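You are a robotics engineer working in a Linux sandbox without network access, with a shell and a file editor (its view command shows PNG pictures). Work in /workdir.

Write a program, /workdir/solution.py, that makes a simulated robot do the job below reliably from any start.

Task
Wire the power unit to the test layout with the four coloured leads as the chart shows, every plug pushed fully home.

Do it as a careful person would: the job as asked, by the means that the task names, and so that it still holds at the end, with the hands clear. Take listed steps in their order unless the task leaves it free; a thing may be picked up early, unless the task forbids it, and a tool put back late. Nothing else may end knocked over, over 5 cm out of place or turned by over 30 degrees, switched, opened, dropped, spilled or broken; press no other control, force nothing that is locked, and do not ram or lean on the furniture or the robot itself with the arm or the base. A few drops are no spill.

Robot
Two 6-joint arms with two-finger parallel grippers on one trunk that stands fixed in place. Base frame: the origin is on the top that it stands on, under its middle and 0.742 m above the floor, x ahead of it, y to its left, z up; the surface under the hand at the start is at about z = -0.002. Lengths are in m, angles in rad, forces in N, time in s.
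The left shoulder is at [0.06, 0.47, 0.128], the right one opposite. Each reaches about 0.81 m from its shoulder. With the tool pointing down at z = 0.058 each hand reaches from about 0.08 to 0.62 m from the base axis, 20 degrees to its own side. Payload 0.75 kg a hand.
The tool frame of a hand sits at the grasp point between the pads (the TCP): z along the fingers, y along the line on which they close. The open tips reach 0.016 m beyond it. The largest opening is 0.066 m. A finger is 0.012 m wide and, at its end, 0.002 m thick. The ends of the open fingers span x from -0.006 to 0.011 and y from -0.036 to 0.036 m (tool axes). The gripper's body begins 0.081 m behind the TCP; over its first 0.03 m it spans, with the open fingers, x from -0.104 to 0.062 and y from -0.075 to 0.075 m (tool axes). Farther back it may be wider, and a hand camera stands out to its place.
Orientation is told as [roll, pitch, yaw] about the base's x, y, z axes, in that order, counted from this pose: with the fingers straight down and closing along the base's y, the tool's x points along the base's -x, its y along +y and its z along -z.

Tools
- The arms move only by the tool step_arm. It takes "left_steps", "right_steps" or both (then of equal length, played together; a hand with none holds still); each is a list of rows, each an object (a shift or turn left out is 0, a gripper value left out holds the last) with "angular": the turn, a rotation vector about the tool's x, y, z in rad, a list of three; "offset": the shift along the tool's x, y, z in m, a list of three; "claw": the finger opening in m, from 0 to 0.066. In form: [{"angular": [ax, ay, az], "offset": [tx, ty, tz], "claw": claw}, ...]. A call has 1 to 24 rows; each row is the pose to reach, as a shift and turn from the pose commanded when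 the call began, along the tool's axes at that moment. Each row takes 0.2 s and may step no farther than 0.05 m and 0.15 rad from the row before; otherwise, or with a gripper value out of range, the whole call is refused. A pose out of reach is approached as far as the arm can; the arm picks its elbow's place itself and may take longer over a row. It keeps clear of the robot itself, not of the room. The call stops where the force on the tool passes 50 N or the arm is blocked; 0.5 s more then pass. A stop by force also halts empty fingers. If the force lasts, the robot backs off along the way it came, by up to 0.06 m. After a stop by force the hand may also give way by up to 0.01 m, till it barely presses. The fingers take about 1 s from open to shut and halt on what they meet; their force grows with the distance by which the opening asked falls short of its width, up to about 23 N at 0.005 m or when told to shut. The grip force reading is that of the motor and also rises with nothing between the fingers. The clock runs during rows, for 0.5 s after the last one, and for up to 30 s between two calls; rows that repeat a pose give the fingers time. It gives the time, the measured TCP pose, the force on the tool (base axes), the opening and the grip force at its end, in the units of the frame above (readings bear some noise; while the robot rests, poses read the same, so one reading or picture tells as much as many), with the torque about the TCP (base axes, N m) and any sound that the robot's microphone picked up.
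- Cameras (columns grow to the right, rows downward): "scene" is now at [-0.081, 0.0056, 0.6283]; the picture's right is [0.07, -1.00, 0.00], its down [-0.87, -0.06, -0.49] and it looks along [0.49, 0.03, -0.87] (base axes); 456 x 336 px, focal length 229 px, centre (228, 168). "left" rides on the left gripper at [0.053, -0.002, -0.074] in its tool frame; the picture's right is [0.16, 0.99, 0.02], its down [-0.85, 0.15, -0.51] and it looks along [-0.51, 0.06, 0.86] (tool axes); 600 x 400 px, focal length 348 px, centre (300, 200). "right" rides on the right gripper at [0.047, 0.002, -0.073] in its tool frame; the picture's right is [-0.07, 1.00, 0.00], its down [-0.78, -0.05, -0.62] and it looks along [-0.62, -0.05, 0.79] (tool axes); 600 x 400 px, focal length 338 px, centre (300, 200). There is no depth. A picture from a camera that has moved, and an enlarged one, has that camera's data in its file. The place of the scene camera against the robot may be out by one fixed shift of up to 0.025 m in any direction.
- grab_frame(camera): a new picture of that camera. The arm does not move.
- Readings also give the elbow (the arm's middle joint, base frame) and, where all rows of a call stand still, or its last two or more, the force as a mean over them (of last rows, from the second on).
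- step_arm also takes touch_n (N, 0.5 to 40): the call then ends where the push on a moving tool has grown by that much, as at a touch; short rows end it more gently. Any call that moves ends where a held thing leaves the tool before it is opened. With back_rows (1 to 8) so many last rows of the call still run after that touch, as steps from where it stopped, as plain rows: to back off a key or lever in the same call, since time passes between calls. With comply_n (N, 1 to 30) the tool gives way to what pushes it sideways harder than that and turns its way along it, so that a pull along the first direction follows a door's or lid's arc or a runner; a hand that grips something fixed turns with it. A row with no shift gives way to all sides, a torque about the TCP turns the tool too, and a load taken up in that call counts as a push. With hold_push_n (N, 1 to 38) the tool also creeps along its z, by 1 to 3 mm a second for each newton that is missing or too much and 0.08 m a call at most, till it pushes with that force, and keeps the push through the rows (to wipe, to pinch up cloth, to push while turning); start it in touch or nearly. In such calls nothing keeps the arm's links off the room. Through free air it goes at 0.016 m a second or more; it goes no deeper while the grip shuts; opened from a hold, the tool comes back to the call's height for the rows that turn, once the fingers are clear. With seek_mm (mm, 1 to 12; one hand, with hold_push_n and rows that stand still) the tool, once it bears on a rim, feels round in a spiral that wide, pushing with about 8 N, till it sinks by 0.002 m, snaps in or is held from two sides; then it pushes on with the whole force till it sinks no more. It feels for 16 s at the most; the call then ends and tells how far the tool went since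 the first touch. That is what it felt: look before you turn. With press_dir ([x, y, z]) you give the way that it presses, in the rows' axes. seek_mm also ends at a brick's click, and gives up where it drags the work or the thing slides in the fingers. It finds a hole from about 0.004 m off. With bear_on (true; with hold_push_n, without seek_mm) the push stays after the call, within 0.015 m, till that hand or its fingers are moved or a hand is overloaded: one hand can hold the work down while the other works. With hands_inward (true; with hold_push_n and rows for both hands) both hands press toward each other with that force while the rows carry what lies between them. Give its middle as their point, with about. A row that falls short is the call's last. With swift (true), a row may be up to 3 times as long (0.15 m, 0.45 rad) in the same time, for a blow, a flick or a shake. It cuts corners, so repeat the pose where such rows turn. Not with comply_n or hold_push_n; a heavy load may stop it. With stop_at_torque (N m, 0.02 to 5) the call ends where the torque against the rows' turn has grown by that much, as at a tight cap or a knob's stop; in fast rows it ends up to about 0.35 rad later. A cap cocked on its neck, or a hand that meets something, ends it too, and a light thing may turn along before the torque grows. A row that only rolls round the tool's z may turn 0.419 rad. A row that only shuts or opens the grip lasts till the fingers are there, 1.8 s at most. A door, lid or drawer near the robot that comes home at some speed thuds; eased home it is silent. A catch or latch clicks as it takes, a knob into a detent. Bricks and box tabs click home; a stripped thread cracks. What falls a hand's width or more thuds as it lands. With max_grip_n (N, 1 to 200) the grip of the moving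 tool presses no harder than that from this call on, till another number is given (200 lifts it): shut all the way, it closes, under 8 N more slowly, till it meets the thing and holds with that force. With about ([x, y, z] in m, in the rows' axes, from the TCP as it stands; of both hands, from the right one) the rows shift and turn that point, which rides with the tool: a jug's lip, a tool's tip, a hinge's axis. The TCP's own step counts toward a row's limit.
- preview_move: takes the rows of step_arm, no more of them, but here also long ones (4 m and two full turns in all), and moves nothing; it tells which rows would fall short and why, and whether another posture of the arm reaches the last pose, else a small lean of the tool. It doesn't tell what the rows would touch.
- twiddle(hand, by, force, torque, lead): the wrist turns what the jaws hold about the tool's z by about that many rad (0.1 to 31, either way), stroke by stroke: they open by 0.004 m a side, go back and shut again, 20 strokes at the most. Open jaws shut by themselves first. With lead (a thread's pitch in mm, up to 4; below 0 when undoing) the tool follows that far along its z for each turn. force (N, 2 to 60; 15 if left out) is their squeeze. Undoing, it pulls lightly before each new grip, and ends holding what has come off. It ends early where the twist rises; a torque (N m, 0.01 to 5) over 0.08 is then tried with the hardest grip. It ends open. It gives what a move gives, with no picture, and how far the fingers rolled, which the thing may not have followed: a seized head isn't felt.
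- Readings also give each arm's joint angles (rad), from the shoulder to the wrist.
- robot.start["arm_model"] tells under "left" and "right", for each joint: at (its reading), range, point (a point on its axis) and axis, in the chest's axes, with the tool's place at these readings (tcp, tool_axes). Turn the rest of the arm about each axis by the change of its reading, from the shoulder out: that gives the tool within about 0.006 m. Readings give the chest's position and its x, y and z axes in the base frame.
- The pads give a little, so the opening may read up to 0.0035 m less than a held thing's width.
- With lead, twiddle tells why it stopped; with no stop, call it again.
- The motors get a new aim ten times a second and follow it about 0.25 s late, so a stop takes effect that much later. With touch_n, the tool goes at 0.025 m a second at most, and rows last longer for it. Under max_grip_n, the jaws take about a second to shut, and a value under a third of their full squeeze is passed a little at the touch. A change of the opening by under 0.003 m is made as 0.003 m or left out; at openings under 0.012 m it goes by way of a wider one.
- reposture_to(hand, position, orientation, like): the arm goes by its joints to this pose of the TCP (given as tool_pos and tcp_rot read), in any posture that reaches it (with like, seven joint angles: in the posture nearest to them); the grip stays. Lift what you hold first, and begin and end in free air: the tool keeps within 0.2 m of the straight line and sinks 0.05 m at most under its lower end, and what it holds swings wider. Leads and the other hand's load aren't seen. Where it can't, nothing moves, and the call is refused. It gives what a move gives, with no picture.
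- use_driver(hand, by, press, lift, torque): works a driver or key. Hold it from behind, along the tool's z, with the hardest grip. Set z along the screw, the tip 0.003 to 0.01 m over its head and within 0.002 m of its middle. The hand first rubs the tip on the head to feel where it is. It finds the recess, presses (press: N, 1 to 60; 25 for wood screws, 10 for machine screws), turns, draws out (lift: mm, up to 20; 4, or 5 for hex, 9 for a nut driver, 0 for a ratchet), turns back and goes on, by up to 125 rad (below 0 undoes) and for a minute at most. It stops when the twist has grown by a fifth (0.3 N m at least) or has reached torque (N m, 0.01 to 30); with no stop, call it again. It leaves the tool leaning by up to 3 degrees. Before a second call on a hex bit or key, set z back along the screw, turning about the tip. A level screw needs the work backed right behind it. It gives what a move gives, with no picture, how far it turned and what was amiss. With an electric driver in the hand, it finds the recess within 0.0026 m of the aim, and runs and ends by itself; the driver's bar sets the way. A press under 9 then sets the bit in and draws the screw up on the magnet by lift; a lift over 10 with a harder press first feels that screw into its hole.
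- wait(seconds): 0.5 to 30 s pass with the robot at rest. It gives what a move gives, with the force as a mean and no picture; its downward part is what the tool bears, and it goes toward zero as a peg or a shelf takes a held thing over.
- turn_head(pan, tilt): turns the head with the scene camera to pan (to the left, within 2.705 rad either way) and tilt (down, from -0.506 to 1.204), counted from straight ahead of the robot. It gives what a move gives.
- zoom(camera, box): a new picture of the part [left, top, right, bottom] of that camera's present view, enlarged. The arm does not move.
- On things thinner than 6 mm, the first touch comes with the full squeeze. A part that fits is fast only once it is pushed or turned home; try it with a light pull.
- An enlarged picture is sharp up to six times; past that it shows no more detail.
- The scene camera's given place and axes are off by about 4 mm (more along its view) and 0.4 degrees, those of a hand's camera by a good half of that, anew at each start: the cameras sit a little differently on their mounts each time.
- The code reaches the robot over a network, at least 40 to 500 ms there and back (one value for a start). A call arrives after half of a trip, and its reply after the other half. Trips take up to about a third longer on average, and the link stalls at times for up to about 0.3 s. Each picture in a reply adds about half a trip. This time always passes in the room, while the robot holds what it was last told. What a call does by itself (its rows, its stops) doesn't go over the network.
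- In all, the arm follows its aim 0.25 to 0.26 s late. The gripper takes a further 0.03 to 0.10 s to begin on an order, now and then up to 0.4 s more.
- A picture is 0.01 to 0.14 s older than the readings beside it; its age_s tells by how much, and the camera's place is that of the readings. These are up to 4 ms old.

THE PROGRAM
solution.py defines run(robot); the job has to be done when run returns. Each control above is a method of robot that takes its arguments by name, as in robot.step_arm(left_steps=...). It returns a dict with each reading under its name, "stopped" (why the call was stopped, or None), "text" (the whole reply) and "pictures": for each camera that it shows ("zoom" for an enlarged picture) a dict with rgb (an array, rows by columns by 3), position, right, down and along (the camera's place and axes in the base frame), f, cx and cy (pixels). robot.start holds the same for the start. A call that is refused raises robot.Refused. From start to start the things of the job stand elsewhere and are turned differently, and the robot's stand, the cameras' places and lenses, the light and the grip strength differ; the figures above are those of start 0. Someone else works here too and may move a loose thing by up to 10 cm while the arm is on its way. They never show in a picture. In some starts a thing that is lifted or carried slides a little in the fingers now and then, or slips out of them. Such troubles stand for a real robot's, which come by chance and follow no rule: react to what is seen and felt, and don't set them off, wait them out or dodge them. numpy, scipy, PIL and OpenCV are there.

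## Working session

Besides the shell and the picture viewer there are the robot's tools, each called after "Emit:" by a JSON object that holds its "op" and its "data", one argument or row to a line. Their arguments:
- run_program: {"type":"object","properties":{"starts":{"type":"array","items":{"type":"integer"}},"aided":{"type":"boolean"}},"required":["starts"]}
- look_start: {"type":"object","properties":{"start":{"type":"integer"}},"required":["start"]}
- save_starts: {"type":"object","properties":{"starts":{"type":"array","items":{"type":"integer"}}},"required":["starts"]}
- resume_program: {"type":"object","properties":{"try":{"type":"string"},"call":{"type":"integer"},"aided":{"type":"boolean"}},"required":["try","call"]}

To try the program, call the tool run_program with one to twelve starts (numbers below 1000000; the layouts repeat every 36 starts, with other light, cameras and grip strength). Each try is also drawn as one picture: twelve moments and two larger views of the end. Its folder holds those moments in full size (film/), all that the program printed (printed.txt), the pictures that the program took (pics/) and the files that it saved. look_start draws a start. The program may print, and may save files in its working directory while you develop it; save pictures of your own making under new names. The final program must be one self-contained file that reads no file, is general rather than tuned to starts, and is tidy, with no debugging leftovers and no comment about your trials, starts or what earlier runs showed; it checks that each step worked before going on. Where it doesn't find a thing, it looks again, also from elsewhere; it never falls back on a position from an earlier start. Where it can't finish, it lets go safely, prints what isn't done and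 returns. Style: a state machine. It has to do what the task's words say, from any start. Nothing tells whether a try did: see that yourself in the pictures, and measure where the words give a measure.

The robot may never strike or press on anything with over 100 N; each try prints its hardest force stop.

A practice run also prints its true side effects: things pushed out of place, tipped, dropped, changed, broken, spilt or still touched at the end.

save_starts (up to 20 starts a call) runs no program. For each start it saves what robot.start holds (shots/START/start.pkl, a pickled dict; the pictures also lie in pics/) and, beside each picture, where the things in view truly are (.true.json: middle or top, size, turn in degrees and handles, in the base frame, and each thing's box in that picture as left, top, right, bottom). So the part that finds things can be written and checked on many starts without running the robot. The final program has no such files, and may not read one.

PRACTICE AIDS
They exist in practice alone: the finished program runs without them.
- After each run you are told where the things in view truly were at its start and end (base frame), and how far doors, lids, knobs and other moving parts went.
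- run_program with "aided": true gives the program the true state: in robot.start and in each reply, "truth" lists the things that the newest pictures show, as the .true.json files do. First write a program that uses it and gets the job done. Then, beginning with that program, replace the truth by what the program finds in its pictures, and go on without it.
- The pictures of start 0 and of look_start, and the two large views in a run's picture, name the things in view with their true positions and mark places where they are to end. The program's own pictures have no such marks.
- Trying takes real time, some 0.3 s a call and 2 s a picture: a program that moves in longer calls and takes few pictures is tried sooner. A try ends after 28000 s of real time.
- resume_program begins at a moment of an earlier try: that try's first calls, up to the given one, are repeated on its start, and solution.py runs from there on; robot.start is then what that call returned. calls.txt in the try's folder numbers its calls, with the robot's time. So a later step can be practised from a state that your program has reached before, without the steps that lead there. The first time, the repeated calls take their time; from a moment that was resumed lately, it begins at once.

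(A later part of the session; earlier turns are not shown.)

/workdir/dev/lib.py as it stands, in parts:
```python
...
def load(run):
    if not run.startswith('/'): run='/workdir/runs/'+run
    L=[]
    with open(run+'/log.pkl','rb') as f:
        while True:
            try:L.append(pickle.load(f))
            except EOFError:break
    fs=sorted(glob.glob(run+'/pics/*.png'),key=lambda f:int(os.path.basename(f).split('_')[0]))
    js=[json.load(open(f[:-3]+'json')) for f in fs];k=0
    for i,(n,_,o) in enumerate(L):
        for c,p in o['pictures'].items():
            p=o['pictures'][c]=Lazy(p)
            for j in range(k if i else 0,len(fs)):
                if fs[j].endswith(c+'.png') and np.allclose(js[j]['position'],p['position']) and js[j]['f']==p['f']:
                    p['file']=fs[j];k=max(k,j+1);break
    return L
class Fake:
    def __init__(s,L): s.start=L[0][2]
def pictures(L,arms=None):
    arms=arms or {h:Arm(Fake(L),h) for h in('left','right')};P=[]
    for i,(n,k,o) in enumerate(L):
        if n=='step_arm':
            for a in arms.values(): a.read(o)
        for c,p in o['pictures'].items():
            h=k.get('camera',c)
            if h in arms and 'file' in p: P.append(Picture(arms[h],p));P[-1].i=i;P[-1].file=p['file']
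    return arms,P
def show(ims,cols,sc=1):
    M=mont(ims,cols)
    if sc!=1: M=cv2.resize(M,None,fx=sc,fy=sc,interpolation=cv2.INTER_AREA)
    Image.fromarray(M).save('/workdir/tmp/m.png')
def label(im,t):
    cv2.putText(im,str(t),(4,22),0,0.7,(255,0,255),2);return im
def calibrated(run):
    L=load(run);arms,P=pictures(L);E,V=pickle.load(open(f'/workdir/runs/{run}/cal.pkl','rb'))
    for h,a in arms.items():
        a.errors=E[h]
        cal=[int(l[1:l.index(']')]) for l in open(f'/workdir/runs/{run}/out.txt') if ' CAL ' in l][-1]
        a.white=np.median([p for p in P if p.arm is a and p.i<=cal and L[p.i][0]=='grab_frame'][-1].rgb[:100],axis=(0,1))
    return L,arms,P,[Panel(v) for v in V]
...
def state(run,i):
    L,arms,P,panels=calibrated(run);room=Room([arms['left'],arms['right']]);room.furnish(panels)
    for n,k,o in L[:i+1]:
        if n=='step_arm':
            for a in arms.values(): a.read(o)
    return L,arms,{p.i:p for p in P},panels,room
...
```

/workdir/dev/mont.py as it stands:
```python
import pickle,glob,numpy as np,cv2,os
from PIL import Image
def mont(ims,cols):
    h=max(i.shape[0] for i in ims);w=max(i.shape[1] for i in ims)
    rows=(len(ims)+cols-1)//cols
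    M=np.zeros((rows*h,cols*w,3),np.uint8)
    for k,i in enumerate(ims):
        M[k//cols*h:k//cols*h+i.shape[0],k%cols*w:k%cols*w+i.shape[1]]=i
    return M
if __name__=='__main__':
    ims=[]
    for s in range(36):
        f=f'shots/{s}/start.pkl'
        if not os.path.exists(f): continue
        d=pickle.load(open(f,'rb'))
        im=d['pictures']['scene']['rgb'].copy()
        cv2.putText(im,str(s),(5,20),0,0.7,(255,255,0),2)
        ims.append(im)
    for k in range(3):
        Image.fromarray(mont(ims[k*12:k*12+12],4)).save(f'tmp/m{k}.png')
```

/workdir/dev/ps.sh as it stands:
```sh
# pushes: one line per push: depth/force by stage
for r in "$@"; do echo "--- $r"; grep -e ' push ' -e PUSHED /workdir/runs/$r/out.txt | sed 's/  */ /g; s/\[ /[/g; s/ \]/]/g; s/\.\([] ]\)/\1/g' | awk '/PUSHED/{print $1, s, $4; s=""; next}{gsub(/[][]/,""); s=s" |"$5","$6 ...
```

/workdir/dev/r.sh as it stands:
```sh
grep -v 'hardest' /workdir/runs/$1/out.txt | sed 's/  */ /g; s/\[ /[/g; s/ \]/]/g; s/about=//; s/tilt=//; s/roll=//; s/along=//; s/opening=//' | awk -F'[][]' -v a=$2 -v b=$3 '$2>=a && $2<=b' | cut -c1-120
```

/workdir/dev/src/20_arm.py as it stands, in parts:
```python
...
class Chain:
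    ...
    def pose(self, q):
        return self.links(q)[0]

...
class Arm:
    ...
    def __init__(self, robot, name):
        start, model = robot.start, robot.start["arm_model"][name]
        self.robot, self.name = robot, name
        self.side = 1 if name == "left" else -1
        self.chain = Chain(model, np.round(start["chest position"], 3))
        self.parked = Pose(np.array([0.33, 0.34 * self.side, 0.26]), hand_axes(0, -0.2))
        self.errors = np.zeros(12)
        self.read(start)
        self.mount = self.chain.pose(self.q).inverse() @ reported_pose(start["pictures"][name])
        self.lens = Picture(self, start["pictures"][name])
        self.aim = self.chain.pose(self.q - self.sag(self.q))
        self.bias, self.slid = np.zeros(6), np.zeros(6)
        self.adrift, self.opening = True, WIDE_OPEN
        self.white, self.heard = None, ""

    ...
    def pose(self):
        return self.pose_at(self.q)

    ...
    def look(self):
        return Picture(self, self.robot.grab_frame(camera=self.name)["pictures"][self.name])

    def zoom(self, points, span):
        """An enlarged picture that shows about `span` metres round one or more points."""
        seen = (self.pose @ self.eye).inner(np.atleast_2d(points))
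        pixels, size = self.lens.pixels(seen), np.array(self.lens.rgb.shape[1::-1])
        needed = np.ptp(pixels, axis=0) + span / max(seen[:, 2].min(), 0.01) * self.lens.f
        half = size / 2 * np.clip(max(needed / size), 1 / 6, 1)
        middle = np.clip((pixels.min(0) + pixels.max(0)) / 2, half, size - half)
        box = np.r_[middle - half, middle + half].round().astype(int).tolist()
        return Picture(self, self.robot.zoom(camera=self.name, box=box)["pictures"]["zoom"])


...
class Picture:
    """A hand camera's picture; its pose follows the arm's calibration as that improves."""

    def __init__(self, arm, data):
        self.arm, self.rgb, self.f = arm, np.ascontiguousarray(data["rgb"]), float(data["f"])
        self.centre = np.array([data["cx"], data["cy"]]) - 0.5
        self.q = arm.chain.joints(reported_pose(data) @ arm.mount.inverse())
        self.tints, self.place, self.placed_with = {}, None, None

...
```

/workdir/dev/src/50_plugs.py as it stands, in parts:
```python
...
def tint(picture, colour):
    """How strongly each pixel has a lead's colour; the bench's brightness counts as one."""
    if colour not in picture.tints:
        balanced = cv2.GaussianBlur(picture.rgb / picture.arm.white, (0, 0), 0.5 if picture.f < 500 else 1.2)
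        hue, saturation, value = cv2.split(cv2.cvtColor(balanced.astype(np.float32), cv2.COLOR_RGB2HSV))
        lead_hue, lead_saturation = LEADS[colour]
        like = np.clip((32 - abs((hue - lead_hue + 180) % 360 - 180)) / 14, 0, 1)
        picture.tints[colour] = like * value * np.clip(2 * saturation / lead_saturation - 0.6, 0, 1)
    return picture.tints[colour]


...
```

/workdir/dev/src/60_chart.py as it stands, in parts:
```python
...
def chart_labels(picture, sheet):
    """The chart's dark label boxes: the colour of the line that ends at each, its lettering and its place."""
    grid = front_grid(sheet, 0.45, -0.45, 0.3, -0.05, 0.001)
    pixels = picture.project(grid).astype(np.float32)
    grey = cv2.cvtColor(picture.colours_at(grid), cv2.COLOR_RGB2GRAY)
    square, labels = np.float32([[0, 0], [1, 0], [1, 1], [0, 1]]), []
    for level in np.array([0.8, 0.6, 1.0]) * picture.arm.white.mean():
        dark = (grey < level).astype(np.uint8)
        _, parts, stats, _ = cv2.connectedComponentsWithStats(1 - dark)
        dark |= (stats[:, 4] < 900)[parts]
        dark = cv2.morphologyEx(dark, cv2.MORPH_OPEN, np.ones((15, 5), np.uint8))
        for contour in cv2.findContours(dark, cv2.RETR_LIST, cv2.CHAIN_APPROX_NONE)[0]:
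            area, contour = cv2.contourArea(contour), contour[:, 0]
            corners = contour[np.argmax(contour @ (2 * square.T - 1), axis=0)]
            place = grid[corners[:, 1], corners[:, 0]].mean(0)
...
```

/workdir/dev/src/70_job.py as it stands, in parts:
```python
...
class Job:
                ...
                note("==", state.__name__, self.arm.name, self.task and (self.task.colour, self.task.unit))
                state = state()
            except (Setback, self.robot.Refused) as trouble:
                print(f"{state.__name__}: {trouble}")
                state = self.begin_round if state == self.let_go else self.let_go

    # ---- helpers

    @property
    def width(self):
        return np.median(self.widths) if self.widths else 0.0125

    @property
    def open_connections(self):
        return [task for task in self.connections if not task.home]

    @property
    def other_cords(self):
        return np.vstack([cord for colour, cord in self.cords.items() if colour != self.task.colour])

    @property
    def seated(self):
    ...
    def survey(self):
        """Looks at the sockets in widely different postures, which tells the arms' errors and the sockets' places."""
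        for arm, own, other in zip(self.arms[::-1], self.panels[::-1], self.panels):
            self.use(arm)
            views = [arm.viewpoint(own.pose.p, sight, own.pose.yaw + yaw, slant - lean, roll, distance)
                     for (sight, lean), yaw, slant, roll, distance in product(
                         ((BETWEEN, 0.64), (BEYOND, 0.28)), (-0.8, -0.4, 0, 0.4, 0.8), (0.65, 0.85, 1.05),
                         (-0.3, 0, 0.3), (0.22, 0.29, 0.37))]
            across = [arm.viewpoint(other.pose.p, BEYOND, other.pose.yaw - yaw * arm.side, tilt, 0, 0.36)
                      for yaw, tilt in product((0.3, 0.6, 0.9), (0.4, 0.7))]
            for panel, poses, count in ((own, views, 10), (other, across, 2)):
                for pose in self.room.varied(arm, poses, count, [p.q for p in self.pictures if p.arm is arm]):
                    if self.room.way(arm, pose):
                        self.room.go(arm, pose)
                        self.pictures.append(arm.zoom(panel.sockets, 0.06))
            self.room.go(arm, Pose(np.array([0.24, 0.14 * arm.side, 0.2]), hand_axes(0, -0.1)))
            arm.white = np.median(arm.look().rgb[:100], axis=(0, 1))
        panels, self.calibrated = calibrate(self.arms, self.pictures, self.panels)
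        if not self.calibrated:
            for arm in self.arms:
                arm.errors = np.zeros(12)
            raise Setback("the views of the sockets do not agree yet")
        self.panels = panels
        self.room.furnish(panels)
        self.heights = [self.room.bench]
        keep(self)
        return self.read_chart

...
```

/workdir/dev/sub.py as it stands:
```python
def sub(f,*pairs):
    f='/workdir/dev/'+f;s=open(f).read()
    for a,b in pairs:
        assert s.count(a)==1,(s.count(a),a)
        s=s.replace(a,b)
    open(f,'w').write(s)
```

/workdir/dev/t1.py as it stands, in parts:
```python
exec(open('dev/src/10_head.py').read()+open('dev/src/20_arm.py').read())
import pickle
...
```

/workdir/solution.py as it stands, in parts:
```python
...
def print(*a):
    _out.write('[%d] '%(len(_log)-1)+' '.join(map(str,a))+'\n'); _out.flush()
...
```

View /workdir/tmp/m.png

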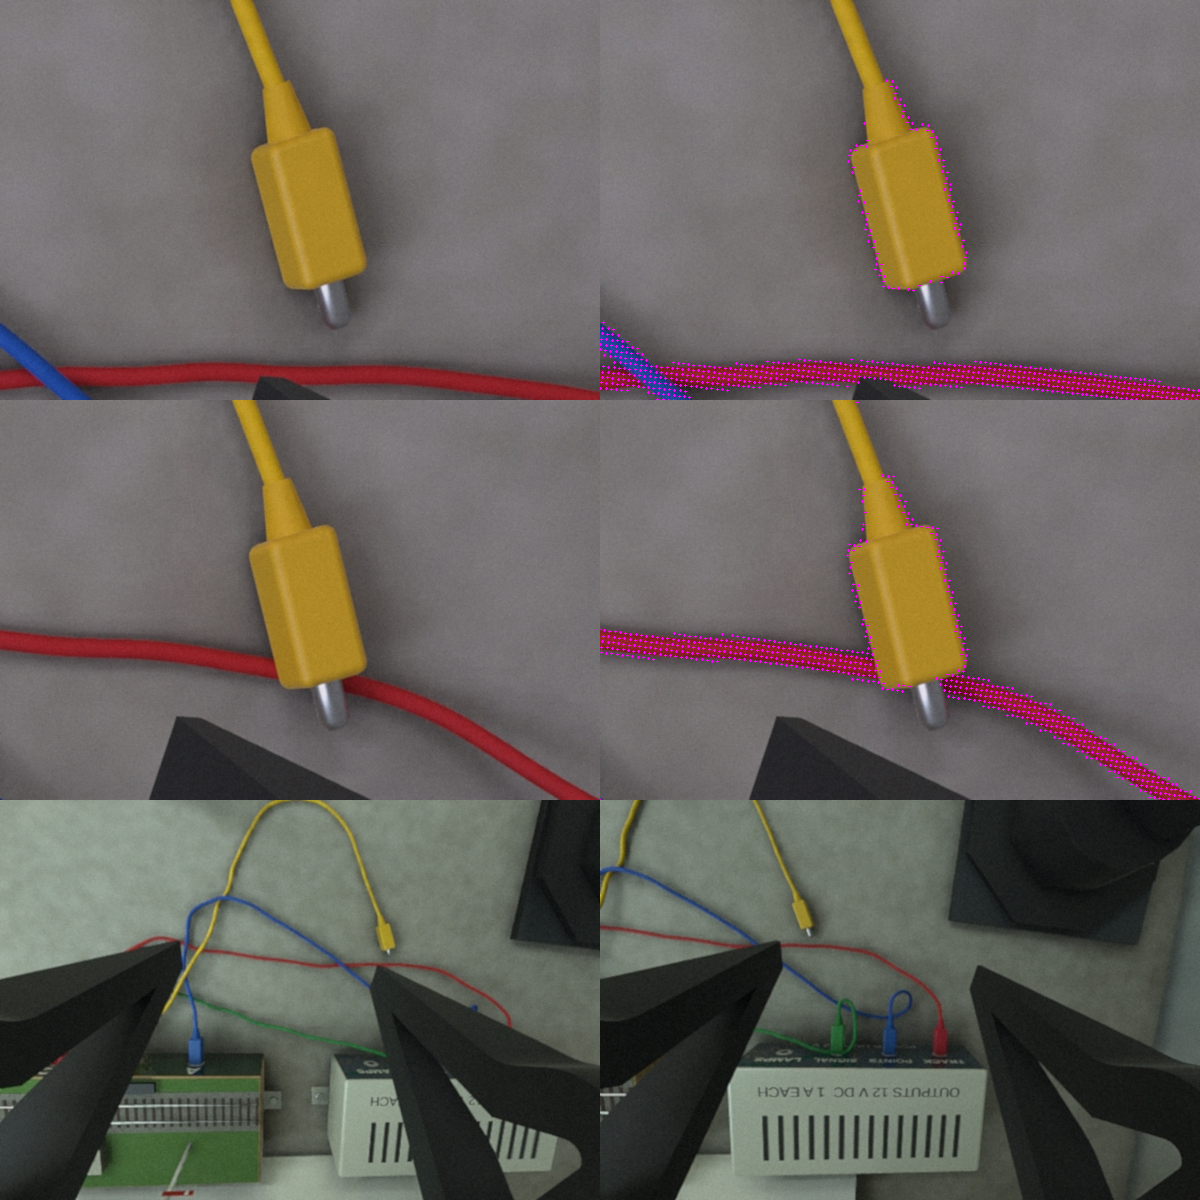

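```bash
cd /workdir/dev && cat > t.py <<'E'
from lib import *
import re
for run in sorted(os.listdir('/workdir/runs')):
    if not run.startswith(('020','019')): continue
    try: L,arms,P,panels=calibrated(run)
    except Exception as e: continue
    seen={int(l[1:l.index(']')]) for l in open(f'/workdir/runs/{run}/out.txt') if ' seen ' in l or ' spot ' in l}
    s=run
    for a in arms.values():
        Z=[np.median(p.rgb[:200:4,::4],axis=(0,1)) for p in P if p.arm is a and p.i in seen][:8]
        if not Z: continue
        Z=np.array(Z);s+=f' | {a.white} {(a.white/a.white[1]).round(2)[[0,2]]} zoom {np.median(Z,0).round()} {np.median(Z/Z[:,1:2],0).round(2)[[0,2]]}'
    print(s)
E
python3 t.py
```

```text
019_start49 | [113. 103. 105.] [1.1  1.02] zoom [96. 94. 94.] [1.01 1.02] | [105. 108. 113.] [0.97 1.05] zoom [114. 116. 120.] [0.99 1.04]
019_start50 | [120. 128. 109.] [0.94 0.85] zoom [108. 117. 104.] [0.93 0.9 ] | [ 89. 106.  96.] [0.84 0.91] zoom [108. 124. 116.] [0.87 0.94]
019_start53
019_start58 | [102. 114. 104.] [0.89 0.91] zoom [108. 112. 108.] [0.96 0.94] | [103. 115. 113.] [0.9  0.98] zoom [114. 121. 122.] [0.94 1.  ]
019_start62 | [145. 131. 132.] [1.11 1.01] zoom [110. 104.  86.] [1.06 0.86] | [124. 115. 115.] [1.08 1.  ] zoom [161. 152. 133.] [1.06 0.87]
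019_start67 | [101. 105.  91.] [0.96 0.87] zoom [104. 113.  99.] [0.91 0.89] | [112. 121. 118.] [0.93 0.98] zoom [136. 146. 128.] [0.92 0.89]
020_start37 | [119. 129. 114.] [0.92 0.88] zoom [119. 114. 116.] [1.05 1.02] | [132. 123. 117.] [1.07 0.95] zoom [151. 141. 144.] [1.08 1.01]
020_start38 | [125. 125. 113.] [1.  0.9] zoom [ 98. 104.  92.] [0.96 0.9 ] | [112. 118. 115.] [0.95 0.97] zoom [126. 135. 122.] [0.92 0.94]
020_start40 | [133. 129. 124.] [1.03 0.96] zoom [138. 140. 127.] [0.98 0.9 ] | [122. 122. 110.] [1.  0.9] zoom [152. 152. 133.] [1.01 0.88]
020_start48 | [145. 147. 146.] [0.99 0.99] zoom [132. 133. 123.] [0.98 0.91] | [144. 156. 148.] [0.92 0.95] zoom [154. 161. 146.] [0.95 0.9 ]
020_start53 | [109. 119. 111.] [0.92 0.93] zoom [ 98. 100. 100.] [0.99 1.01] | [109. 114. 111.] [0.96 0.97] zoom [136. 136. 137.] [1.01 1.  ]
020_start54 | [96. 93. 93.] [1.03 1.  ] zoom [100.  98. 100.] [1.01 1.03] | [109. 102. 105.] [1.07 1.03] zoom [120. 119. 120.] [1.01 1.01]
020_start59 | [147. 149. 150.] [0.99 1.01] zoom [135. 138. 128.] [0.98 0.94] | [197. 184. 167.] [1.07 0.91] zoom [198. 202. 185.] [0.97 0.9 ]
020_start60 | [ 98. 104.  97.] [0.94 0.93] zoom [103. 104.  90.] [1.   0.91] | [108. 110. 103.] [0.98 0.94] zoom [136. 137. 128.] [1.   0.93]
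020_start63 | [117. 115. 108.] [1.02 0.94] zoom [100. 105. 104.] [0.96 0.96] | [118. 115. 116.] [1.03 1.01] zoom [114. 119. 116.] [0.95 0.97]
020_start66 | [92. 90. 90.] [1.02 1.  ] zoom [99. 93. 92.] [1.05 1.  ] | [97. 94. 89.] [1.03 0.95] zoom [116. 108. 105.] [1.03 1.01]
020_start68 | [101. 106. 105.] [0.95 0.99] zoom [111. 119. 118.] [0.93 0.99] | [86. 83. 78.] [1.04 0.94] zoom [ 95.  98. 101.] [0.94 1.02]
020_start69 | [114. 124. 113.] [0.92 0.91] zoom [115. 112. 110.] [0.98 0.98] | [166. 161. 164.] [1.03 1.02] zoom [182. 194. 198.] [0.94 1.01]
```

```bash
cd /workdir/dev && python3 - <<'E'
from sub import sub
sub('src/20_arm.py',
('''        self.lens = Picture(self, start["pictures"][name])''','''        self.lens = Picture(self, start, name)'''),
('''        self.white, self.heard = None, ""''','''        self.whites, self.heard = {}, ""'''),
('''        return Picture(self, self.robot.grab_frame(camera=self.name)["pictures"][self.name])''',
 '''        return Picture(self, self.robot.grab_frame(camera=self.name), self.name)'''),
('''        return Picture(self, self.robot.zoom(camera=self.name, box=box)["pictures"]["zoom"])
''','''        return Picture(self, self.robot.zoom(camera=self.name, box=box), "zoom")

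    def balance(self):
        """Takes the bare bench in view as white; plain and enlarged pictures each have a colour cast of their own."""
        for picture in (self.look(), self.zoom(self.pose.p, 1.0)):
            self.whites[picture.kind] = np.median(picture.rgb[:100], axis=(0, 1))
'''),
('''    def __init__(self, arm, data):
        self.arm, self.rgb, self.f = arm, np.ascontiguousarray(data["rgb"]), float(data["f"])
''','''    def __init__(self, arm, reply, kind):
        data = reply["pictures"][kind]
        self.arm, self.kind, self.rgb, self.f = arm, kind, np.ascontiguousarray(data["rgb"]), float(data["f"])
'''),
('''    @property
    def tool(self):''','''    @property
    def white(self):
        return self.arm.whites[self.kind]

    @property
    def tool(self):'''))
sub('src/50_plugs.py',('picture.rgb / picture.arm.white','picture.rgb / picture.white'))
sub('src/60_chart.py',('picture.arm.white.mean()','picture.white.mean()'))
sub('src/70_job.py',('''            arm.white = np.median(arm.look().rgb[:100], axis=(0, 1))''','''            arm.balance()'''))
sub('lib.py',("P.append(Picture(arms[h],p))","P.append(Picture(arms[h],o,c))"),
("""        a.white=np.median([p for p in P if p.arm is a and p.i<=cal and L[p.i][0]=='grab_frame'][-1].rgb[:100],axis=(0,1))""",
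"""        last=[p for p in P if p.arm is a and p.i<=cal and L[p.i][0]=='grab_frame'][-1]
        a.whites[h]=np.median(last.rgb[:100],axis=(0,1))
        z=[p for p in P if p.arm is a and p.i==last.i+1]
        if z: a.whites['zoom']=np.median(z[0].rgb[:100],axis=(0,1))
        else:
            seen={int(l[1:l.index(']')]) for l in open(f'/workdir/runs/{run}/out.txt') if ' seen ' in l or ' spot ' in l}
            Z=[np.median(p.rgb[:200:4,::4],axis=(0,1)) for p in P if p.arm is a and p.i in seen][:8]
            a.whites['zoom']=np.median([z/z.mean() for z in Z],0)*a.whites[h].mean() if Z else a.whites[h]"""))
E
sh r.sh 020_start53 262 345 | grep -v settle
```

```text
[266] spot blue [0.112 0.233 -0.006] blue [114.1 233.1 -4.9] ypr [48.4 -0.2 -1.6] w 13.08 m 0.99
[267] spot blue [0.178 -0.002 -0.006] blue [179.6 -1.4 -5.4] ypr [-3. -1.1 -17.8] w 12.87 m 0.94
[270] spot red [0.278 0.323 -0.006] red [277.2 324.3 -4.6] ypr [90.4 -0.6 0.8] w 13.17 m 1.00
[271] spot green [0.33 0.413 -0.006] green [329.6 413.2 -4.9] ypr [85.9 0.1 0.4] w 13.06 m 1.00
[272] spot yellow [0.21 0.483 -0.006] yellow [210.1 482.6 -4.3] ypr [93.6 -0.1 -0.4] w 13.29 m 1.00
[280] spot blue [-0.058 -0.003 -0.006] blue [-61.5 -6.3 -2.4] ypr [49.4 0.1 -25.8] w 13.07 m 0.39
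[280] == choose left ('blue', 'test layout')
[280] option red Grasp(0, 0.38, 0, -0.002, 0.027)
[280] option blue Grasp(0, 0.38, 0, -0.002, 0.027)
[280] option green Grasp(3.141592653589793, -0.25, 0.42, -0.002, 0.021)
[280] option yellow Grasp(0, 0.0, 0.42, -0.002, 0.027)
[280] option blue Grasp(0, 0.27, 0, -0.002, 0.027)
[280] == approach left ('green', 'power unit')
[283] seen green [330. 415.5 -4.7] ypr [-94. 0.1 -31.2] w 12.66 m 0.47
[283] approach: the green plug is no longer where it was
[283] == let_go left ('green', 'power unit')
[284] == begin_round left ('green', 'power unit')
[284] == scan_bench left ('green', 'power unit')
[288] spot blue [0.113 0.234 -0.006] blue [114.4 233.6 -4.8] ypr [48.8 0.2 -2.1] w 13.09 m 1.00
[289] spot blue [0.178 -0.001 -0.006] blue [180.4 -0.9 -5.4] ypr [-4. 2.8 -3.6] w 12.87 m 0.93
[292] spot red [0.277 0.324 -0.006] red [277.1 324.6 -4.6] ypr [90.4 -0.2 0.9] w 13.17 m 1.00
[293] spot green [0.331 0.414 -0.006] green [329.5 413.6 -4.9] ypr [85.8 -0.2 0.1] w 13.08 m 1.00
[294] spot yellow [0.21 0.484 -0.006] yellow [210. 483. -4.2] ypr [93.5 0.5 0.4] w 13.34 m 1.00
[300] == choose left ('green', 'power unit')
[300] option red Grasp(0, 0.38, 0, -0.002, 0.027)
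[300] option blue Grasp(0, 0.38, 0, -0.002, 0.027)
[300] option green Grasp(3.141592653589793, -0.25, 0.42, -0.002, 0.021)
[300] option yellow Grasp(0, 0.0, 0.42, -0.002, 0.027)
[300] option blue Grasp(0, 0.27, 0, -0.002, 0.027)
[300] == approach left ('green', 'power unit')
[303] seen green [330.1 415.4 -4.8] ypr [-93.9 0.2 -31.3] w 12.63 m 0.47
[303] approach: the green plug is no longer where it was
[303] == let_go left ('green', 'power unit')
[304] == begin_round left ('green', 'power unit')
[304] == scan_bench left ('green', 'power unit')
[309] spot blue [0.13 -0.023 -0.006] blue [179.5 -1.1 -3.8] ypr [-3.2 0. 61.8] w 12.63 m 0.93
[310] spot blue [0.122 0.238 -0.006] blue [124.1 242.5 -2.2] ypr [48.4 0. -28.1] w 13.18 m 0.17
[313] spot red [0.277 0.324 -0.006] red [276.9 324.2 -4.6] ypr [90.4 0.1 0.8] w 13.18 m 1.00
[314] spot green [0.33 0.414 -0.006] green [329.3 413.3 -4.9] ypr [85.9 0.2 0.1] w 13.06 m 1.00
[315] spot yellow [0.209 0.483 -0.006] yellow [209.6 482.9 -4.3] ypr [93.6 -0.2 -0.4] w 13.30 m 1.00
[320] spot blue [0.115 0.23 -0.006] blue [115.4 231.8 -5.3] ypr [48.5 -0.3 1.5] w 12.90 m 0.99
[322] == choose left ('green', 'power unit')
[322] option red Grasp(0, 0.38, 0, -0.002, 0.027)
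[322] option blue Grasp(0, 0.38, 0, -0.002, 0.027)
[322] option green Grasp(3.141592653589793, -0.25, 0.42, -0.002, 0.021)
[322] option yellow Grasp(0, 0.0, 0.42, -0.002, 0.027)
[322] option blue Grasp(0, 0.27, 0, -0.002, 0.027)
[322] == approach left ('green', 'power unit')
[325] seen green [329.9 415.5 -4.5] ypr [-94.3 0.1 -31.1] w 12.70 m 0.43
[325] approach: the green plug is no longer where it was
[325] == let_go left ('green', 'power unit')
[326] == begin_round left ('green', 'power unit')
[326] == scan_bench left ('green', 'power unit')
[330] spot blue [0.113 0.233 -0.006] blue [114.4 233.4 -4.9] ypr [49.1 0.4 -1.9] w 13.07 m 1.00
[331] spot blue [0.179 -0.002 -0.006] blue [180.5 -1. -5.] ypr [-2.5 -0.5 -15.2] w 13.01 m 0.98
[334] spot red [0.278 0.324 -0.006] red [277.2 324.5 -4.7] ypr [90.4 -0.3 1.2] w 13.13 m 1.00
[335] spot green [0.331 0.414 -0.006] green [329.5 413.4 -4.9] ypr [85.8 -0. 0.6] w 13.06 m 1.00
[336] spot yellow [0.21 0.483 -0.006] yellow [210.1 482.7 -4.2] ypr [93.6 0.1 0.3] w 13.34 m 1.00
[343] == choose left ('green', 'power unit')
[343] option red Grasp(0, 0.38, 0, -0.002, 0.027)
[343] option blue Grasp(0, 0.38, 0, -0.002, 0.027)
[343] option green None
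[343] option yellow Grasp(0, 0.0, 0.42, -0.002, 0.027)
[343] option blue Grasp(0, 0.27, 0, -0.002, 0.027)
[343] == drag_clear left ('green', 'power unit')
[343] drag [0.3248 0.3727 0.0038] [0.2215 0.2238 0.0313]
```

```bash
cd /workdir/dev && cat > t.py <<'E'
from lib import *
ims=[]
for run,idx in (('020_start53',(283,508,768)),('020_start54',(314,337,313))):
    L,arms,P,panels,room=state(run,idx[0])
    for i in idx:
        if i in P: ims.append(label(P[i].rgb.copy(),f'{run[-2:]} {i}'))
show(ims,3,0.8)
E
python3 t.py; sh r.sh 020_start53 500 509|tail -6; sh r.sh 020_start53 760 768 | tail -6; sh r.sh 020_start54 295 337 | grep -e blue | grep -v '=='
```

```text
[503] option blue Grasp(0, 0.27, 0, -0.002, 0.027)
[503] == approach left ('yellow', 'power unit')
[506] seen yellow [220.7 219.5 -5.9] ypr [47.2 -0.1 -16.] w 12.37 m 0.82
[508] seen yellow [223.9 222.4 -6.3] ypr [45.4 1.2 -30.2] w 12.62 m 0.57
[508] approach: the yellow plug is no longer where it was
[508] == let_go left ('yellow', 'power unit')
[764] == choose left ('yellow', 'power unit')
[764] option yellow Grasp(0, 0.38, 0, 0.007, 0.021)
[764] == approach left ('yellow', 'power unit')
[768] seen yellow [263.7 82. -3.7] ypr [47. 1.2 -1.7] w 13.42 m 0.54
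[768] approach: the yellow plug is no longer where it was
[768] == let_go left ('yellow', 'power unit')
[297] spot blue [0.161 0.244 0.001] blue [162.4 244.9 2.1] ypr [76. 1.3 -1.] w 12.94 m 1.00
[302] spot blue [0.288 -0.035 0.001] blue [287.2 -30.6 2.6] ypr [95.8 3.2 -1.1] w 13.25 m 0.84
[311] spot blue [0.291 -0.029 0.001] blue [287.2 -27.1 4.8] ypr [107. 1.6 28.5] w 13.21 m 0.40
[311] option blue Grasp(0, 0.38, 0, -0.002, 0.027)
[311] option blue Grasp(0, 0.27, -0.11, 0.007, 0.021)
[314] seen blue [286. -25.3 0.9] ypr [107.3 0.3 26.4] w 12.17 m 0.34
[314] approach: the blue plug is no longer where it was
[321] spot blue [0.161 0.244 0.001] blue [162.4 244.7 2.1] ypr [76. 1.1 -1.8] w 12.92 m 1.00
[327] spot blue [0.286 -0.023 0.001] blue [285.8 -28.2 3.] ypr [91.4 1.6 -1.8] w 13.07 m 0.79
[334] spot blue [0.289 -0.025 0.001] blue [286.7 -27.7 6.5] ypr [105.2 0.9 -43.2] w 13.73 m 0.45
[334] option blue Grasp(0, 0.38, 0, -0.002, 0.027)
[334] option blue Grasp(0, 0.27, -0.25, -0.002, 0.027)
[337] seen blue [284.9 -26.7 2.8] ypr [-101. -0.6 29.1] w 12.60 m 0.48
[337] approach: the blue plug is no longer where it was
```

View /workdir/tmp/m.png

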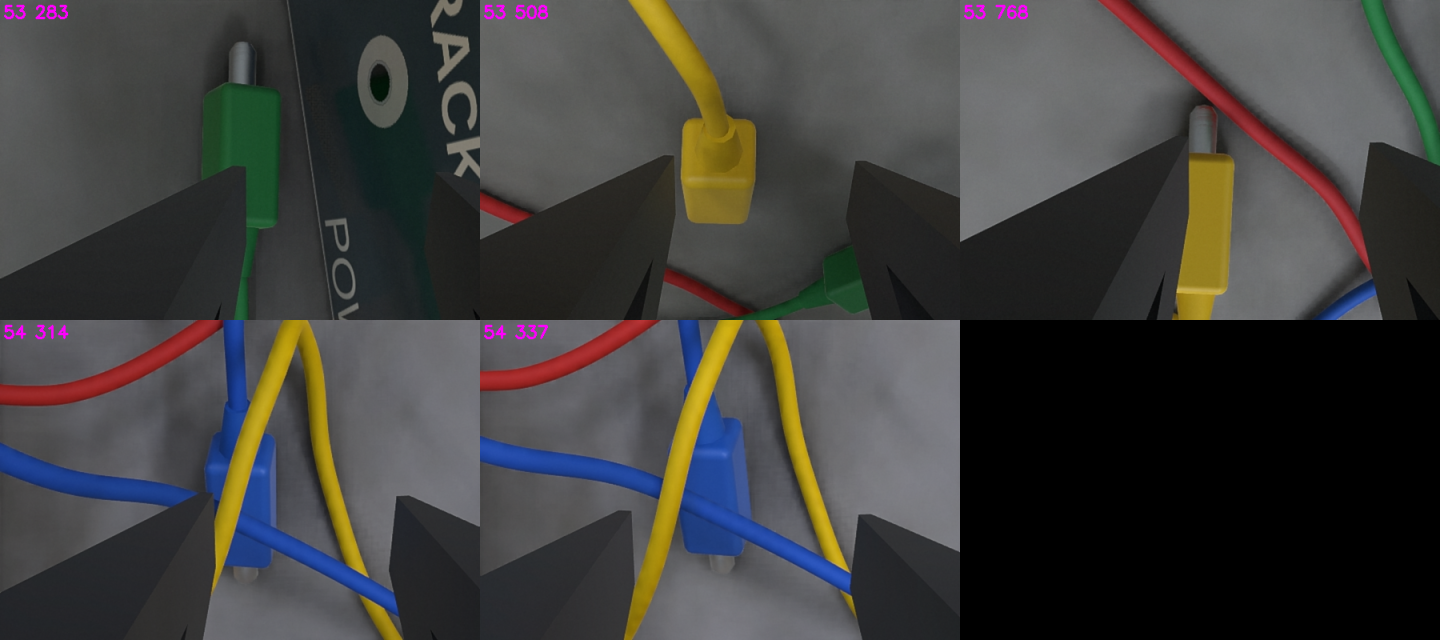

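```bash
cd /workdir/dev && sh ps.sh 020_start37 020_start54 020_start60 020_start63 020_start69 020_start40| cut -c1-330
```

```text
--- 020_start37
[160]  |1.1,-0.1,0.9 F5,-2,-0 |2.3,-0.2,1 F10,-3,2 |2.6,-0,0.9 F11,-3,2 |3.4,-0.1,1.2 F13,-3,1 |3.5,-0.1,1.2 F14,-2,2 |7.8,-0.3,1 F14,-2,0* |7.8,-0.3,0.9 F21,-7,6* True
[209]  |1.1,-0.1,0.6 F4,-1,0 |2.1,0.1,0.6 F6,-0,-0 |3.4,0.1,0.4 F8,-1,-2 |3.7,-0,0.4 F10,0,-1 |4.3,-0.2,0.3 F12,-0,-1 |4.9,-0.1,0.5 F16,-2,3 |9.1,-0,0.3 F15,-2,0* |9.2,0.1,-0.1 F24,-7,7* True
[258]  |0.1,-0,0.3 F6,-2,5 |0.9,-0.3,0.9 F5,-0,-2 |1.3,-0.4,0.9 F7,-0,-3 |2.7,-0.4,0.7 F10,-0,-2 |4.4,-0.1,0.7 F12,0,-1 |5,-0.4,0.7 F14,-4,-1 |5.4,-0.3,0.8 F17,-7,1 |9.1,-0.2,0.4 F18,-5,0* |9.2,0.2,0.3 F22,-11,4* True
[313]  |1.2,0.1,0.5 F5,0,2 |1.4,0,0.6 F8,-1,0 |1.6,0.2,0.8 F9,0,-0 |2.6,0.1,0.8 F10,0,-0 |3,-0,0.8 F11,0,-0 |3.9,0.2,0.7 F16,-3,2 |4.2,0,0.8 F18,-5,3 |8.2,-0.1,0.7 F18,-5,2* |8.3,0.2,0.2 F24,-11,5* True
[401]  |-1.4,-0.7,-0.4 F12,2,8 |-1,-0.7,-0.3 F14,2,5 |-0.7,-1.1,-0.2 F18,3,6 |-0.4,-1.3,-0.2 F17,2,-2 |0,-1.1,-0.1 F21,2,2 |0.2,-1.4,-0.9 F29,4,8 |0.3,-1.4,-1.5 F34,4,8 |0.7,-1.7,-2.3 F40,5,6 False
[423]  |-0.7,-0,0 F8,2,5 |-0.5,-0.1,0.1 F8,1,1 |0.5,-0.4,-0.1 F9,1,-1 |0.7,-0.5,-0.1 F11,1,-2 |1.2,-0.3,0.2 F13,-0,-1 |2.1,-0.5,0 F21,3,8 |5.6,-0.8,-0.2 F23,1,5* |5.8,-1.1,-1 F37,6,19* True
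[482]  |-0.2,-1,-0.5 F5,0,-1 |0.8,-1.2,-0.6 F8,1,1 |1.8,-0.8,-0.7 F10,1,1 |2.1,-0.9,-0.7 F12,1,-0 |2.3,-1.1,-0.7 F12,0,-0 |3.4,-1.2,-0.9 F16,1,2 |5.1,-1.5,-0.7 F20,3,4 |5.5,-1.9,-1.3 F26,5,7 |5.6,-2.1,-1.8 F30,7,6 |5.8,-2.4,-2.5 F34,8,6 |6,-2.6,-3.2 F38,9,6 False
[509]  |-1.2,-0.2,-0.3 F4,-0,-1 |0.1,-0.6,-0.5 F7,0,0 |0.9,-0.8,-0.4 F10,1,1 |1.1,-0.8,-0.4 F13,1,2 |1.3,-0.7,-0.4 F16,2,3 |1.6,-0.8,-0.5 F20,4,7 |1.8,-0.9,-0.5 F22,4,6 |4.4,-1.1,-0.2 F26,7,5 |4.8,-1.4,-0.5 F34,10,9 |5.3,-1.6,-0.8 F37,11,8* |5.4,-1.8,-1.1 F41,13,6* True
[560]  |-0.1,-0.7,0.2 F8,3,4 |1,-0.6,0.8 F7,1,-2 |2.1,-0.8,0.6 F9,1,-1 |2.8,-0.9,0.6 F12,1,1 |3.3,-0.9,0.6 F14,-1,-1 |7.8,-0.9,0.6 F10,-0,-3* |7.8,-1.5,-0 F29,7,16* True
--- 020_start54
[120]  |1,-0.1,0 F5,-1,2 |1.7,-0.1,-0 F7,-1,2 |2.4,-0.3,0.1 F9,-2,2 |3,-0.4,0.2 F11,-1,2 |3.5,-0.2,-0.1 F13,-2,2 |4.1,-0.5,0.1 F16,-4,3 |7.2,-0.3,0.3 F17,-4,2* |8.4,-0.4,0 F22,-8,6* True
[172]  |1.2,-0,0.7 F5,0,1 |1.7,-0.3,0.7 F7,-1,1 |2.4,-0.5,0.7 F9,-0,-0 |2.9,-0.6,0.7 F11,-1,-0 |3.3,-0.5,0.6 F12,-0,1 |3.7,-0.5,0.5 F15,-3,2 |4.5,-0.6,0.8 F17,-4,3 |8.8,-0.6,0.6 F18,-6,2* |8.8,-0.6,0.5 F24,-11,5* True
[288]  |0.8,-1.7,1.5 F5,-1,-0 |1.3,-0.4,1.2 F5,1,-1 |2.3,-0.5,1.2 F6,2,-1 |2.7,-0.6,1.3 F8,3,-2 |3.3,-0.5,1.3 F10,3,-2 |3.4,-0.6,1.3 F13,-0,-0 |4.2,-1.1,1.2 F14,-3,2 |4.8,-0.6,1.2 F17,-6,3 |8.7,-0.5,1.1 F17,-6,2* |9,-0.5,1 F21,-10,4* True
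[445]  |1.9,0,0.5 F6,2,3 |1.9,0,0.6 F8,1,2 |1.9,0,0.6 F10,1,2 |2.1,0.1,0.6 F10,1,-0 |2.4,0.2,0.9 F11,-0,-3 |3.1,0.2,0.5 F15,2,-0 |5.3,0.2,0.7 F18,2,2 |8,0.2,0.5 F26,5,11* |0.4,-0.2,1.4 F7,2,4 |0.8,-0.2,1.6 F8,2,2 |1.4,-0.3,1.3 F10,2,3 |1.8,-0.2,1.5 F13,1,3 |2,-0.2,1.5 F14,3,1 |3.1,0,1.4 F18,3,4 |7.4,-0.1,1.6 F18,5,4* |7.6,-0.1,1
[497]  |0.8,-0.1,-0.1 F5,1,1 |1.6,-0.1,0 F8,1,2 |2,0,0 F8,1,1 |2.6,-0.1,0.1 F11,1,0 |3.3,-0.1,-0.1 F13,1,1 |5.8,0.1,0.2 F17,2,4 |8.2,0.2,0.1 F26,2,10* |8.4,0.1,-0.1 F39,5,17* True
[612]  |1.7,-0.2,0.1 F5,2,2 |2.1,-0.1,0.1 F6,1,1 |2.5,0,0.1 F8,1,2 |3,-0,0.1 F10,1,0 |3.5,-0.1,0.2 F13,1,2 |4.4,-0,0.2 F15,4,2 |5.7,0.1,0.2 F17,4,3 |8.7,0.2,0.3 F20,5,3* |8.7,0.2,0 F25,11,6* True
[695]  |1.9,-0.2,0.5 F8,0,3 |2.2,-0.2,0.5 F8,2,1 |2.2,-0.1,0.5 F9,2,-0 |2.5,-0.1,0.5 F11,1,0 |2.6,0,0.6 F11,-0,-1 |4.4,0.1,0.6 F17,3,3 |8.5,0.1,0.6 F19,3,3* |8.9,-0.2,-0.7 F34,2,16* True
--- 020_start60
[117]  |2.5,0.1,1.8 F3,0,1 |4.2,0,1.8 F6,-1,0 |7.9,0.2,1.8 F7,1,-1* |8,0.1,1.8 F12,-1,1* True
[166]  |4.3,-0.7,0.1 F4,-2,0 |5.7,-0.5,0.1 F8,-3,1 |6,-0.5,0.1 F10,-4,2 |6.8,-0.6,0.2 F13,-5,2 |10.2,-0.8,-0.4 F13,-1,0* |10.3,-0.6,-0.6 F17,-6,3* True
[219]  |2.5,-0.6,0.8 F2,2,-6 |3.8,-0.7,0.8 F4,3,-3 |5.3,-0.5,1 F5,5,-1 |5.4,-0.6,1 F8,1,-3 |8.9,-0.3,0.7 F8,8,3* |8.9,-0.3,0.7 F11,1,-3* True
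[295]  |1.9,-0.1,0.7 F3,0,-0 |3.7,-0.3,0.9 F6,1,-0 |5.4,-0.2,0.8 F6,2,-1 |8.2,-0.4,0.8 F8,2,-1* |8.2,-0.3,0.8 F15,-1,0* True
[378]  |2.7,-0,0.1 F4,-0,-0 |3.6,-0.2,0.3 F5,1,1 |5.4,0,0.1 F6,0,-1 |8.3,-0.3,0 F9,-0,-1* |8.4,-0.6,-0 F16,2,3* True
[422]  |2.6,-0,0.4 F3,0,-2 |4.5,-0.4,0.6 F7,1,0 |6.9,-0.4,0.5 F6,-0,-1* |7.9,-0.4,0.4 F10,-1,-1* True
[480]  |2.4,-0.6,0 F4,-1,-1 |3.9,-0.7,0 F5,-1,-3 |4.9,-0.8,0.1 F7,-1,-1 |5.5,-0.7,-0 F11,-2,1 |5.9,-0.7,0 F14,-0,3 |6.9,-0.7,-1.3 F18,-1,5 |8,-0.8,-2.5 F25,-2,6 |10.4,-0.7,-3.4 F26,0,4 |14.4,-0.8,-3.7 F29,-1,4 False
[536]  |3.2,-0.2,0.1 F4,-1,-1 |5.6,-0.2,0.1 F6,-1,-0 |8.8,-0.3,0.2 F7,1,-3* |9.2,-0.2,0.1 F15,-1,2* True
[583]  |2.8,-0.2,-0.1 F3,-1,-2 |4.2,-0.3,0 F5,-1,-2 |5.3,-0.5,-0.1 F6,-0,-3 |6.8,-0.6,-0.3 F6,-1,-3 |9.1,-0.5,-0.2 F7,-1,-3* |10,-0.7,-0.7 F19,-0,7* True
--- 020_start63
[165]  |1,0.4,0.7 F4,-0,1 |2.1,0.2,0.6 F7,-2,1 |2.9,0.4,0.6 F10,-2,1 |4,0.3,0.7 F11,-1,2 |6.6,0.5,0.3 F12,-0,-1* |7.8,0.6,0.5 F15,-3,1* True
[259]  |1.1,0.3,0.5 F4,-0,1 |2.5,0.2,0.5 F7,-0,1 |3,0.3,0.5 F8,0,1 |3.8,0.5,0.4 F11,-0,1 |4.8,0.5,0.4 F13,-1,1 |7.9,0.4,0.4 F12,-0,1* |8.5,0.5,0.2 F18,-4,4* True
[307]  |2.5,0.2,-0.3 F4,-0,-1 |3.3,0.6,-0.1 F5,-0,-1 |4.6,0.5,-0 F8,0,-1 |4.9,0.7,-0.1 F9,1,-2 |5.8,0.7,-0.1 F12,0,-1 |6.3,0.7,-0.2 F14,-2,-0 |10.1,0.4,-0.6 F13,-1,-0* |10.1,0.6,-0.8 F20,-7,3* True
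[348]  |1.1,-3.8,-9.2 F3,4,1 False
[370]  |3.6,-0,-0 F3,2,-1 |3.7,0.2,-0.1 F6,-0,-3 |4,0.4,-0.1 F7,-0,-5 |5.3,0.2,-0 F8,3,-4 |5.8,0.3,-0.1 F10,2,-1 |6.7,0.5,-0.1 F12,-1,-2 |9.9,0.4,-0.4 F14,-2,-2* |9.8,0.5,-0.5 F17,-7,1* True
[428]  |1.7,0.3,0.8 F4,2,1 |2.5,0.4,0.8 F6,1,-0 |2.8,0.5,0.9 F6,1,-0 |4.1,0.6,0.7 F9,1,-0 |5,0.4,0.8 F10,0,-1 |8.6,0.8,0.8 F10,-0,-2* |8.6,1,0.4 F31,7,16* True
[615]  |1.9,0.3,1.1 F6,1,4 |2.4,0.3,1.1 F8,2,3 |3.3,0.5,1.1 F10,1,1 |4.2,0.5,1.1 F12,2,-0 |6.4,0.4,1.1 F11,1,-4 |8.1,0.7,0.9 F22,3,9* |8.3,1.1,0.5 F35,6,18* True
[727]  |1.3,-0,0.8 F6,1,1 |1.9,0.1,0.8 F8,0,4 |2.6,0.2,0.9 F10,-1,1 |3.4,0.4,1 F12,-1,2 |3.9,0.5,0.9 F14,-0,3 |7.3,0.5,0.6 F14,0,2* |8.3,0.3,0.2 F31,3,18* True
[774]  |1.7,0.2,1 F5,1,2 |2.9,0.3,0.9 F8,1,2 |4.9,0.4,1.1 F10,1,1 |6.4,0.4,1.1 F10,0,-0 |8,0.5,1.2 F12,-0,-1* |8.1,0.6,1.1 F22,4,8* True
--- 020_start69
[123]  |2.9,0.2,0.2 F5,0,6 |3.6,0.4,0.2 F6,-0,-2 |3.9,0.5,0.2 F8,0,-1 |4.6,0.3,0.2 F10,-1,-2 |5.1,0.2,0.1 F11,0,-2 |7.9,0.1,0.2 F11,0,-2* |9.1,0.2,0 F18,-5,2* True
[172]  |2.8,0.2,-0.2 F4,0,-2 |3.8,0.4,-0.2 F7,-1,-0 |5,0.3,-0.1 F9,-1,0 |7.3,0.3,-0.2 F10,-0,-1 |9.8,0.3,-0.4 F12,0,-1* |9.7,0.3,-0.4 F18,-5,4* True
[218]  |2.7,-0.1,-0.1 F5,-1,1 |3.6,0.2,-0.2 F8,-2,1 |5.1,0.2,-0.1 F10,-1,1 |8,0.1,-0.1 F10,0,-0* |8.3,0,-0.1 F14,-2,1* True
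[330]  |1.1,-1.6,3.2 F6,-3,-3 |1.3,-0.4,2.2 F6,2,-0 |2.8,0.1,1.3 F6,2,-6 |4.1,0.3,0.8 F8,4,-4 |5.8,0.4,0.7 F9,5,5 |5.8,0.3,0.6 F13,2,-2 |5.8,0.4,0.7 F16,-5,-1 |5.9,0.5,0.6 F18,-8,0 |6,0.6,0.5 F20,-10,2 |8.4,0.7,0.2 F23,-12,2 |8.7,0.7,-0 F25,-15,3 |8.4,0.1,-0.5 F27,-17,5 |8.7,-0.4,-0.6 F28,-17,4* |2.4,-0.3,0.8 F5,1,0 |2.4,-0.3,0.
[381]  |1.9,-0.6,0.4 F5,-1,1 |2.3,-0.8,0.5 F7,0,1 |2.8,-0.9,0.4 F9,-0,2 |3.1,-0.9,0.4 F11,-0,1 |3.6,-0.8,0.5 F12,-2,-2 |4.7,-0.7,0.2 F15,1,3 |8.7,-0.9,0.2 F16,1,2* |8.9,-1.2,-0.1 F30,5,13* True
[429]  |1.6,-0.4,0.6 F6,-0,3 |1.9,-0.5,0.5 F8,-0,2 |3,-0.6,0.5 F10,-0,2 |3.6,-0.6,0.5 F13,-2,1 |4.3,-0.8,0.4 F15,0,2 |8,-0.7,0.6 F16,0,3* |8.4,-0.9,0.1 F29,3,13* True
[539]  |1.1,-0.4,0.8 F5,-1,1 |1.3,-0.5,0.8 F6,-0,0 |1.8,-0.5,0.6 F7,0,-1 |2.1,-0.5,0.7 F8,0,1 |2.6,-0.7,0.9 F10,-0,-2 |6.2,-0.6,0.8 F11,1,2* |7.4,-0.8,0.3 F28,3,17* True
--- 020_start40
[139]  |1.7,0.5,1.1 F7,-1,3 |1.8,0.5,1.1 F7,-0,1 |2.2,0.6,1 F9,-1,-0 |3.4,0.5,1.2 F10,-0,-1 |6.4,0.3,1 F10,2,-3* |6.6,0.5,1 F17,-2,3* True
[191]  |0.6,0.1,-0.3 F5,-1,1 |1,0.1,-0.3 F6,-1,0 |1.5,0.3,-0.1 F10,-2,1 |1.9,0.3,-0.1 F10,-0,1 |2.2,0.5,-0.4 F12,-1,-1 |3.2,0.5,-0.4 F15,-3,2 |6.3,0.5,-0.2 F18,-5,3 |7.9,0.8,-0.2 F22,-7,4* |7.9,0.8,-0.3 F27,-10,6* True
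[242]  |1.7,-0.2,0.5 F5,0,0 |2.8,0,0.7 F6,1,-2 |3.4,0.1,0.6 F10,-1,1 |4.2,0.3,0.7 F12,-1,1 |5.9,0.4,0.6 F14,-1,1 |8.6,0.5,0.5 F17,-3,3* |8.5,0.6,0.5 F22,-7,4* True
[291]  |2.4,0.2,-0.3 F3,1,-1 |2.9,0.3,-0.2 F6,-0,-0 |4,0.4,-0.5 F7,1,-1 |5,0.5,-0.3 F10,1,2 |5.2,0.6,-0.2 F11,1,-0 |5.8,0.6,-0.5 F14,-2,0 |9.2,0.8,-0.4 F14,-2,-0* |9.6,1,-0.6 F19,-7,3* True
[346]  |0.9,0.8,1.2 F7,3,7 |1.3,0.8,1.3 F9,2,2 |2,0.7,1.2 F10,0,-1 |2.4,0.7,1.3 F12,2,-3 |3,0.6,1.3 F14,1,-1 |3.4,0.8,1.3 F17,2,1 |6.1,1,1 F19,4,3 |7.6,0.5,0.8 F27,8,9* |7.7,0.4,0.5 F32,9,8* True
[402]  |1.4,0.5,0.8 F6,-0,3 |1.9,0.4,0.6 F9,2,4 |2.2,0.4,0.8 F9,1,0 |2.4,0.5,0.7 F10,1,-1 |2.6,0.5,0.7 F11,0,-1 |5.5,0.4,0.6 F14,1,0 |7.9,0.4,0.5 F21,3,6* |8.1,0.2,-0.2 F33,7,14* True
[453]  |-0.1,2.5,-2.6 F6,1,1 |-0.2,2.4,-2.6 F9,2,3 |-0.3,2.4,-2.6 F11,-0,2 |-0.3,2.4,-2.6 F13,2,3 |-0.3,2.4,-2.6 F15,0,2 |-0.3,2.4,-2.6 F18,3,3 False
[472]  |2.3,0.3,0.4 F5,-0,-0 |3.3,0.3,0.5 F8,1,1 |4.8,0.5,0.4 F9,1,3 |8.1,0.3,0.4 F11,-0,1* |8,0.3,0.3 F19,2,6* True
[555]  |1.2,0.2,0.2 F7,2,3 |1.4,0.2,0.3 F8,1,2 |1.7,0.7,0.3 F9,1,-0 |2.4,0.7,0.4 F11,-0,-1 |2.7,0.7,0.4 F12,-0,-1 |4,0.8,0.2 F17,2,2 |7.7,0.7,0.3 F16,1,2* |8.3,0.7,-0.6 F32,5,16* True
```

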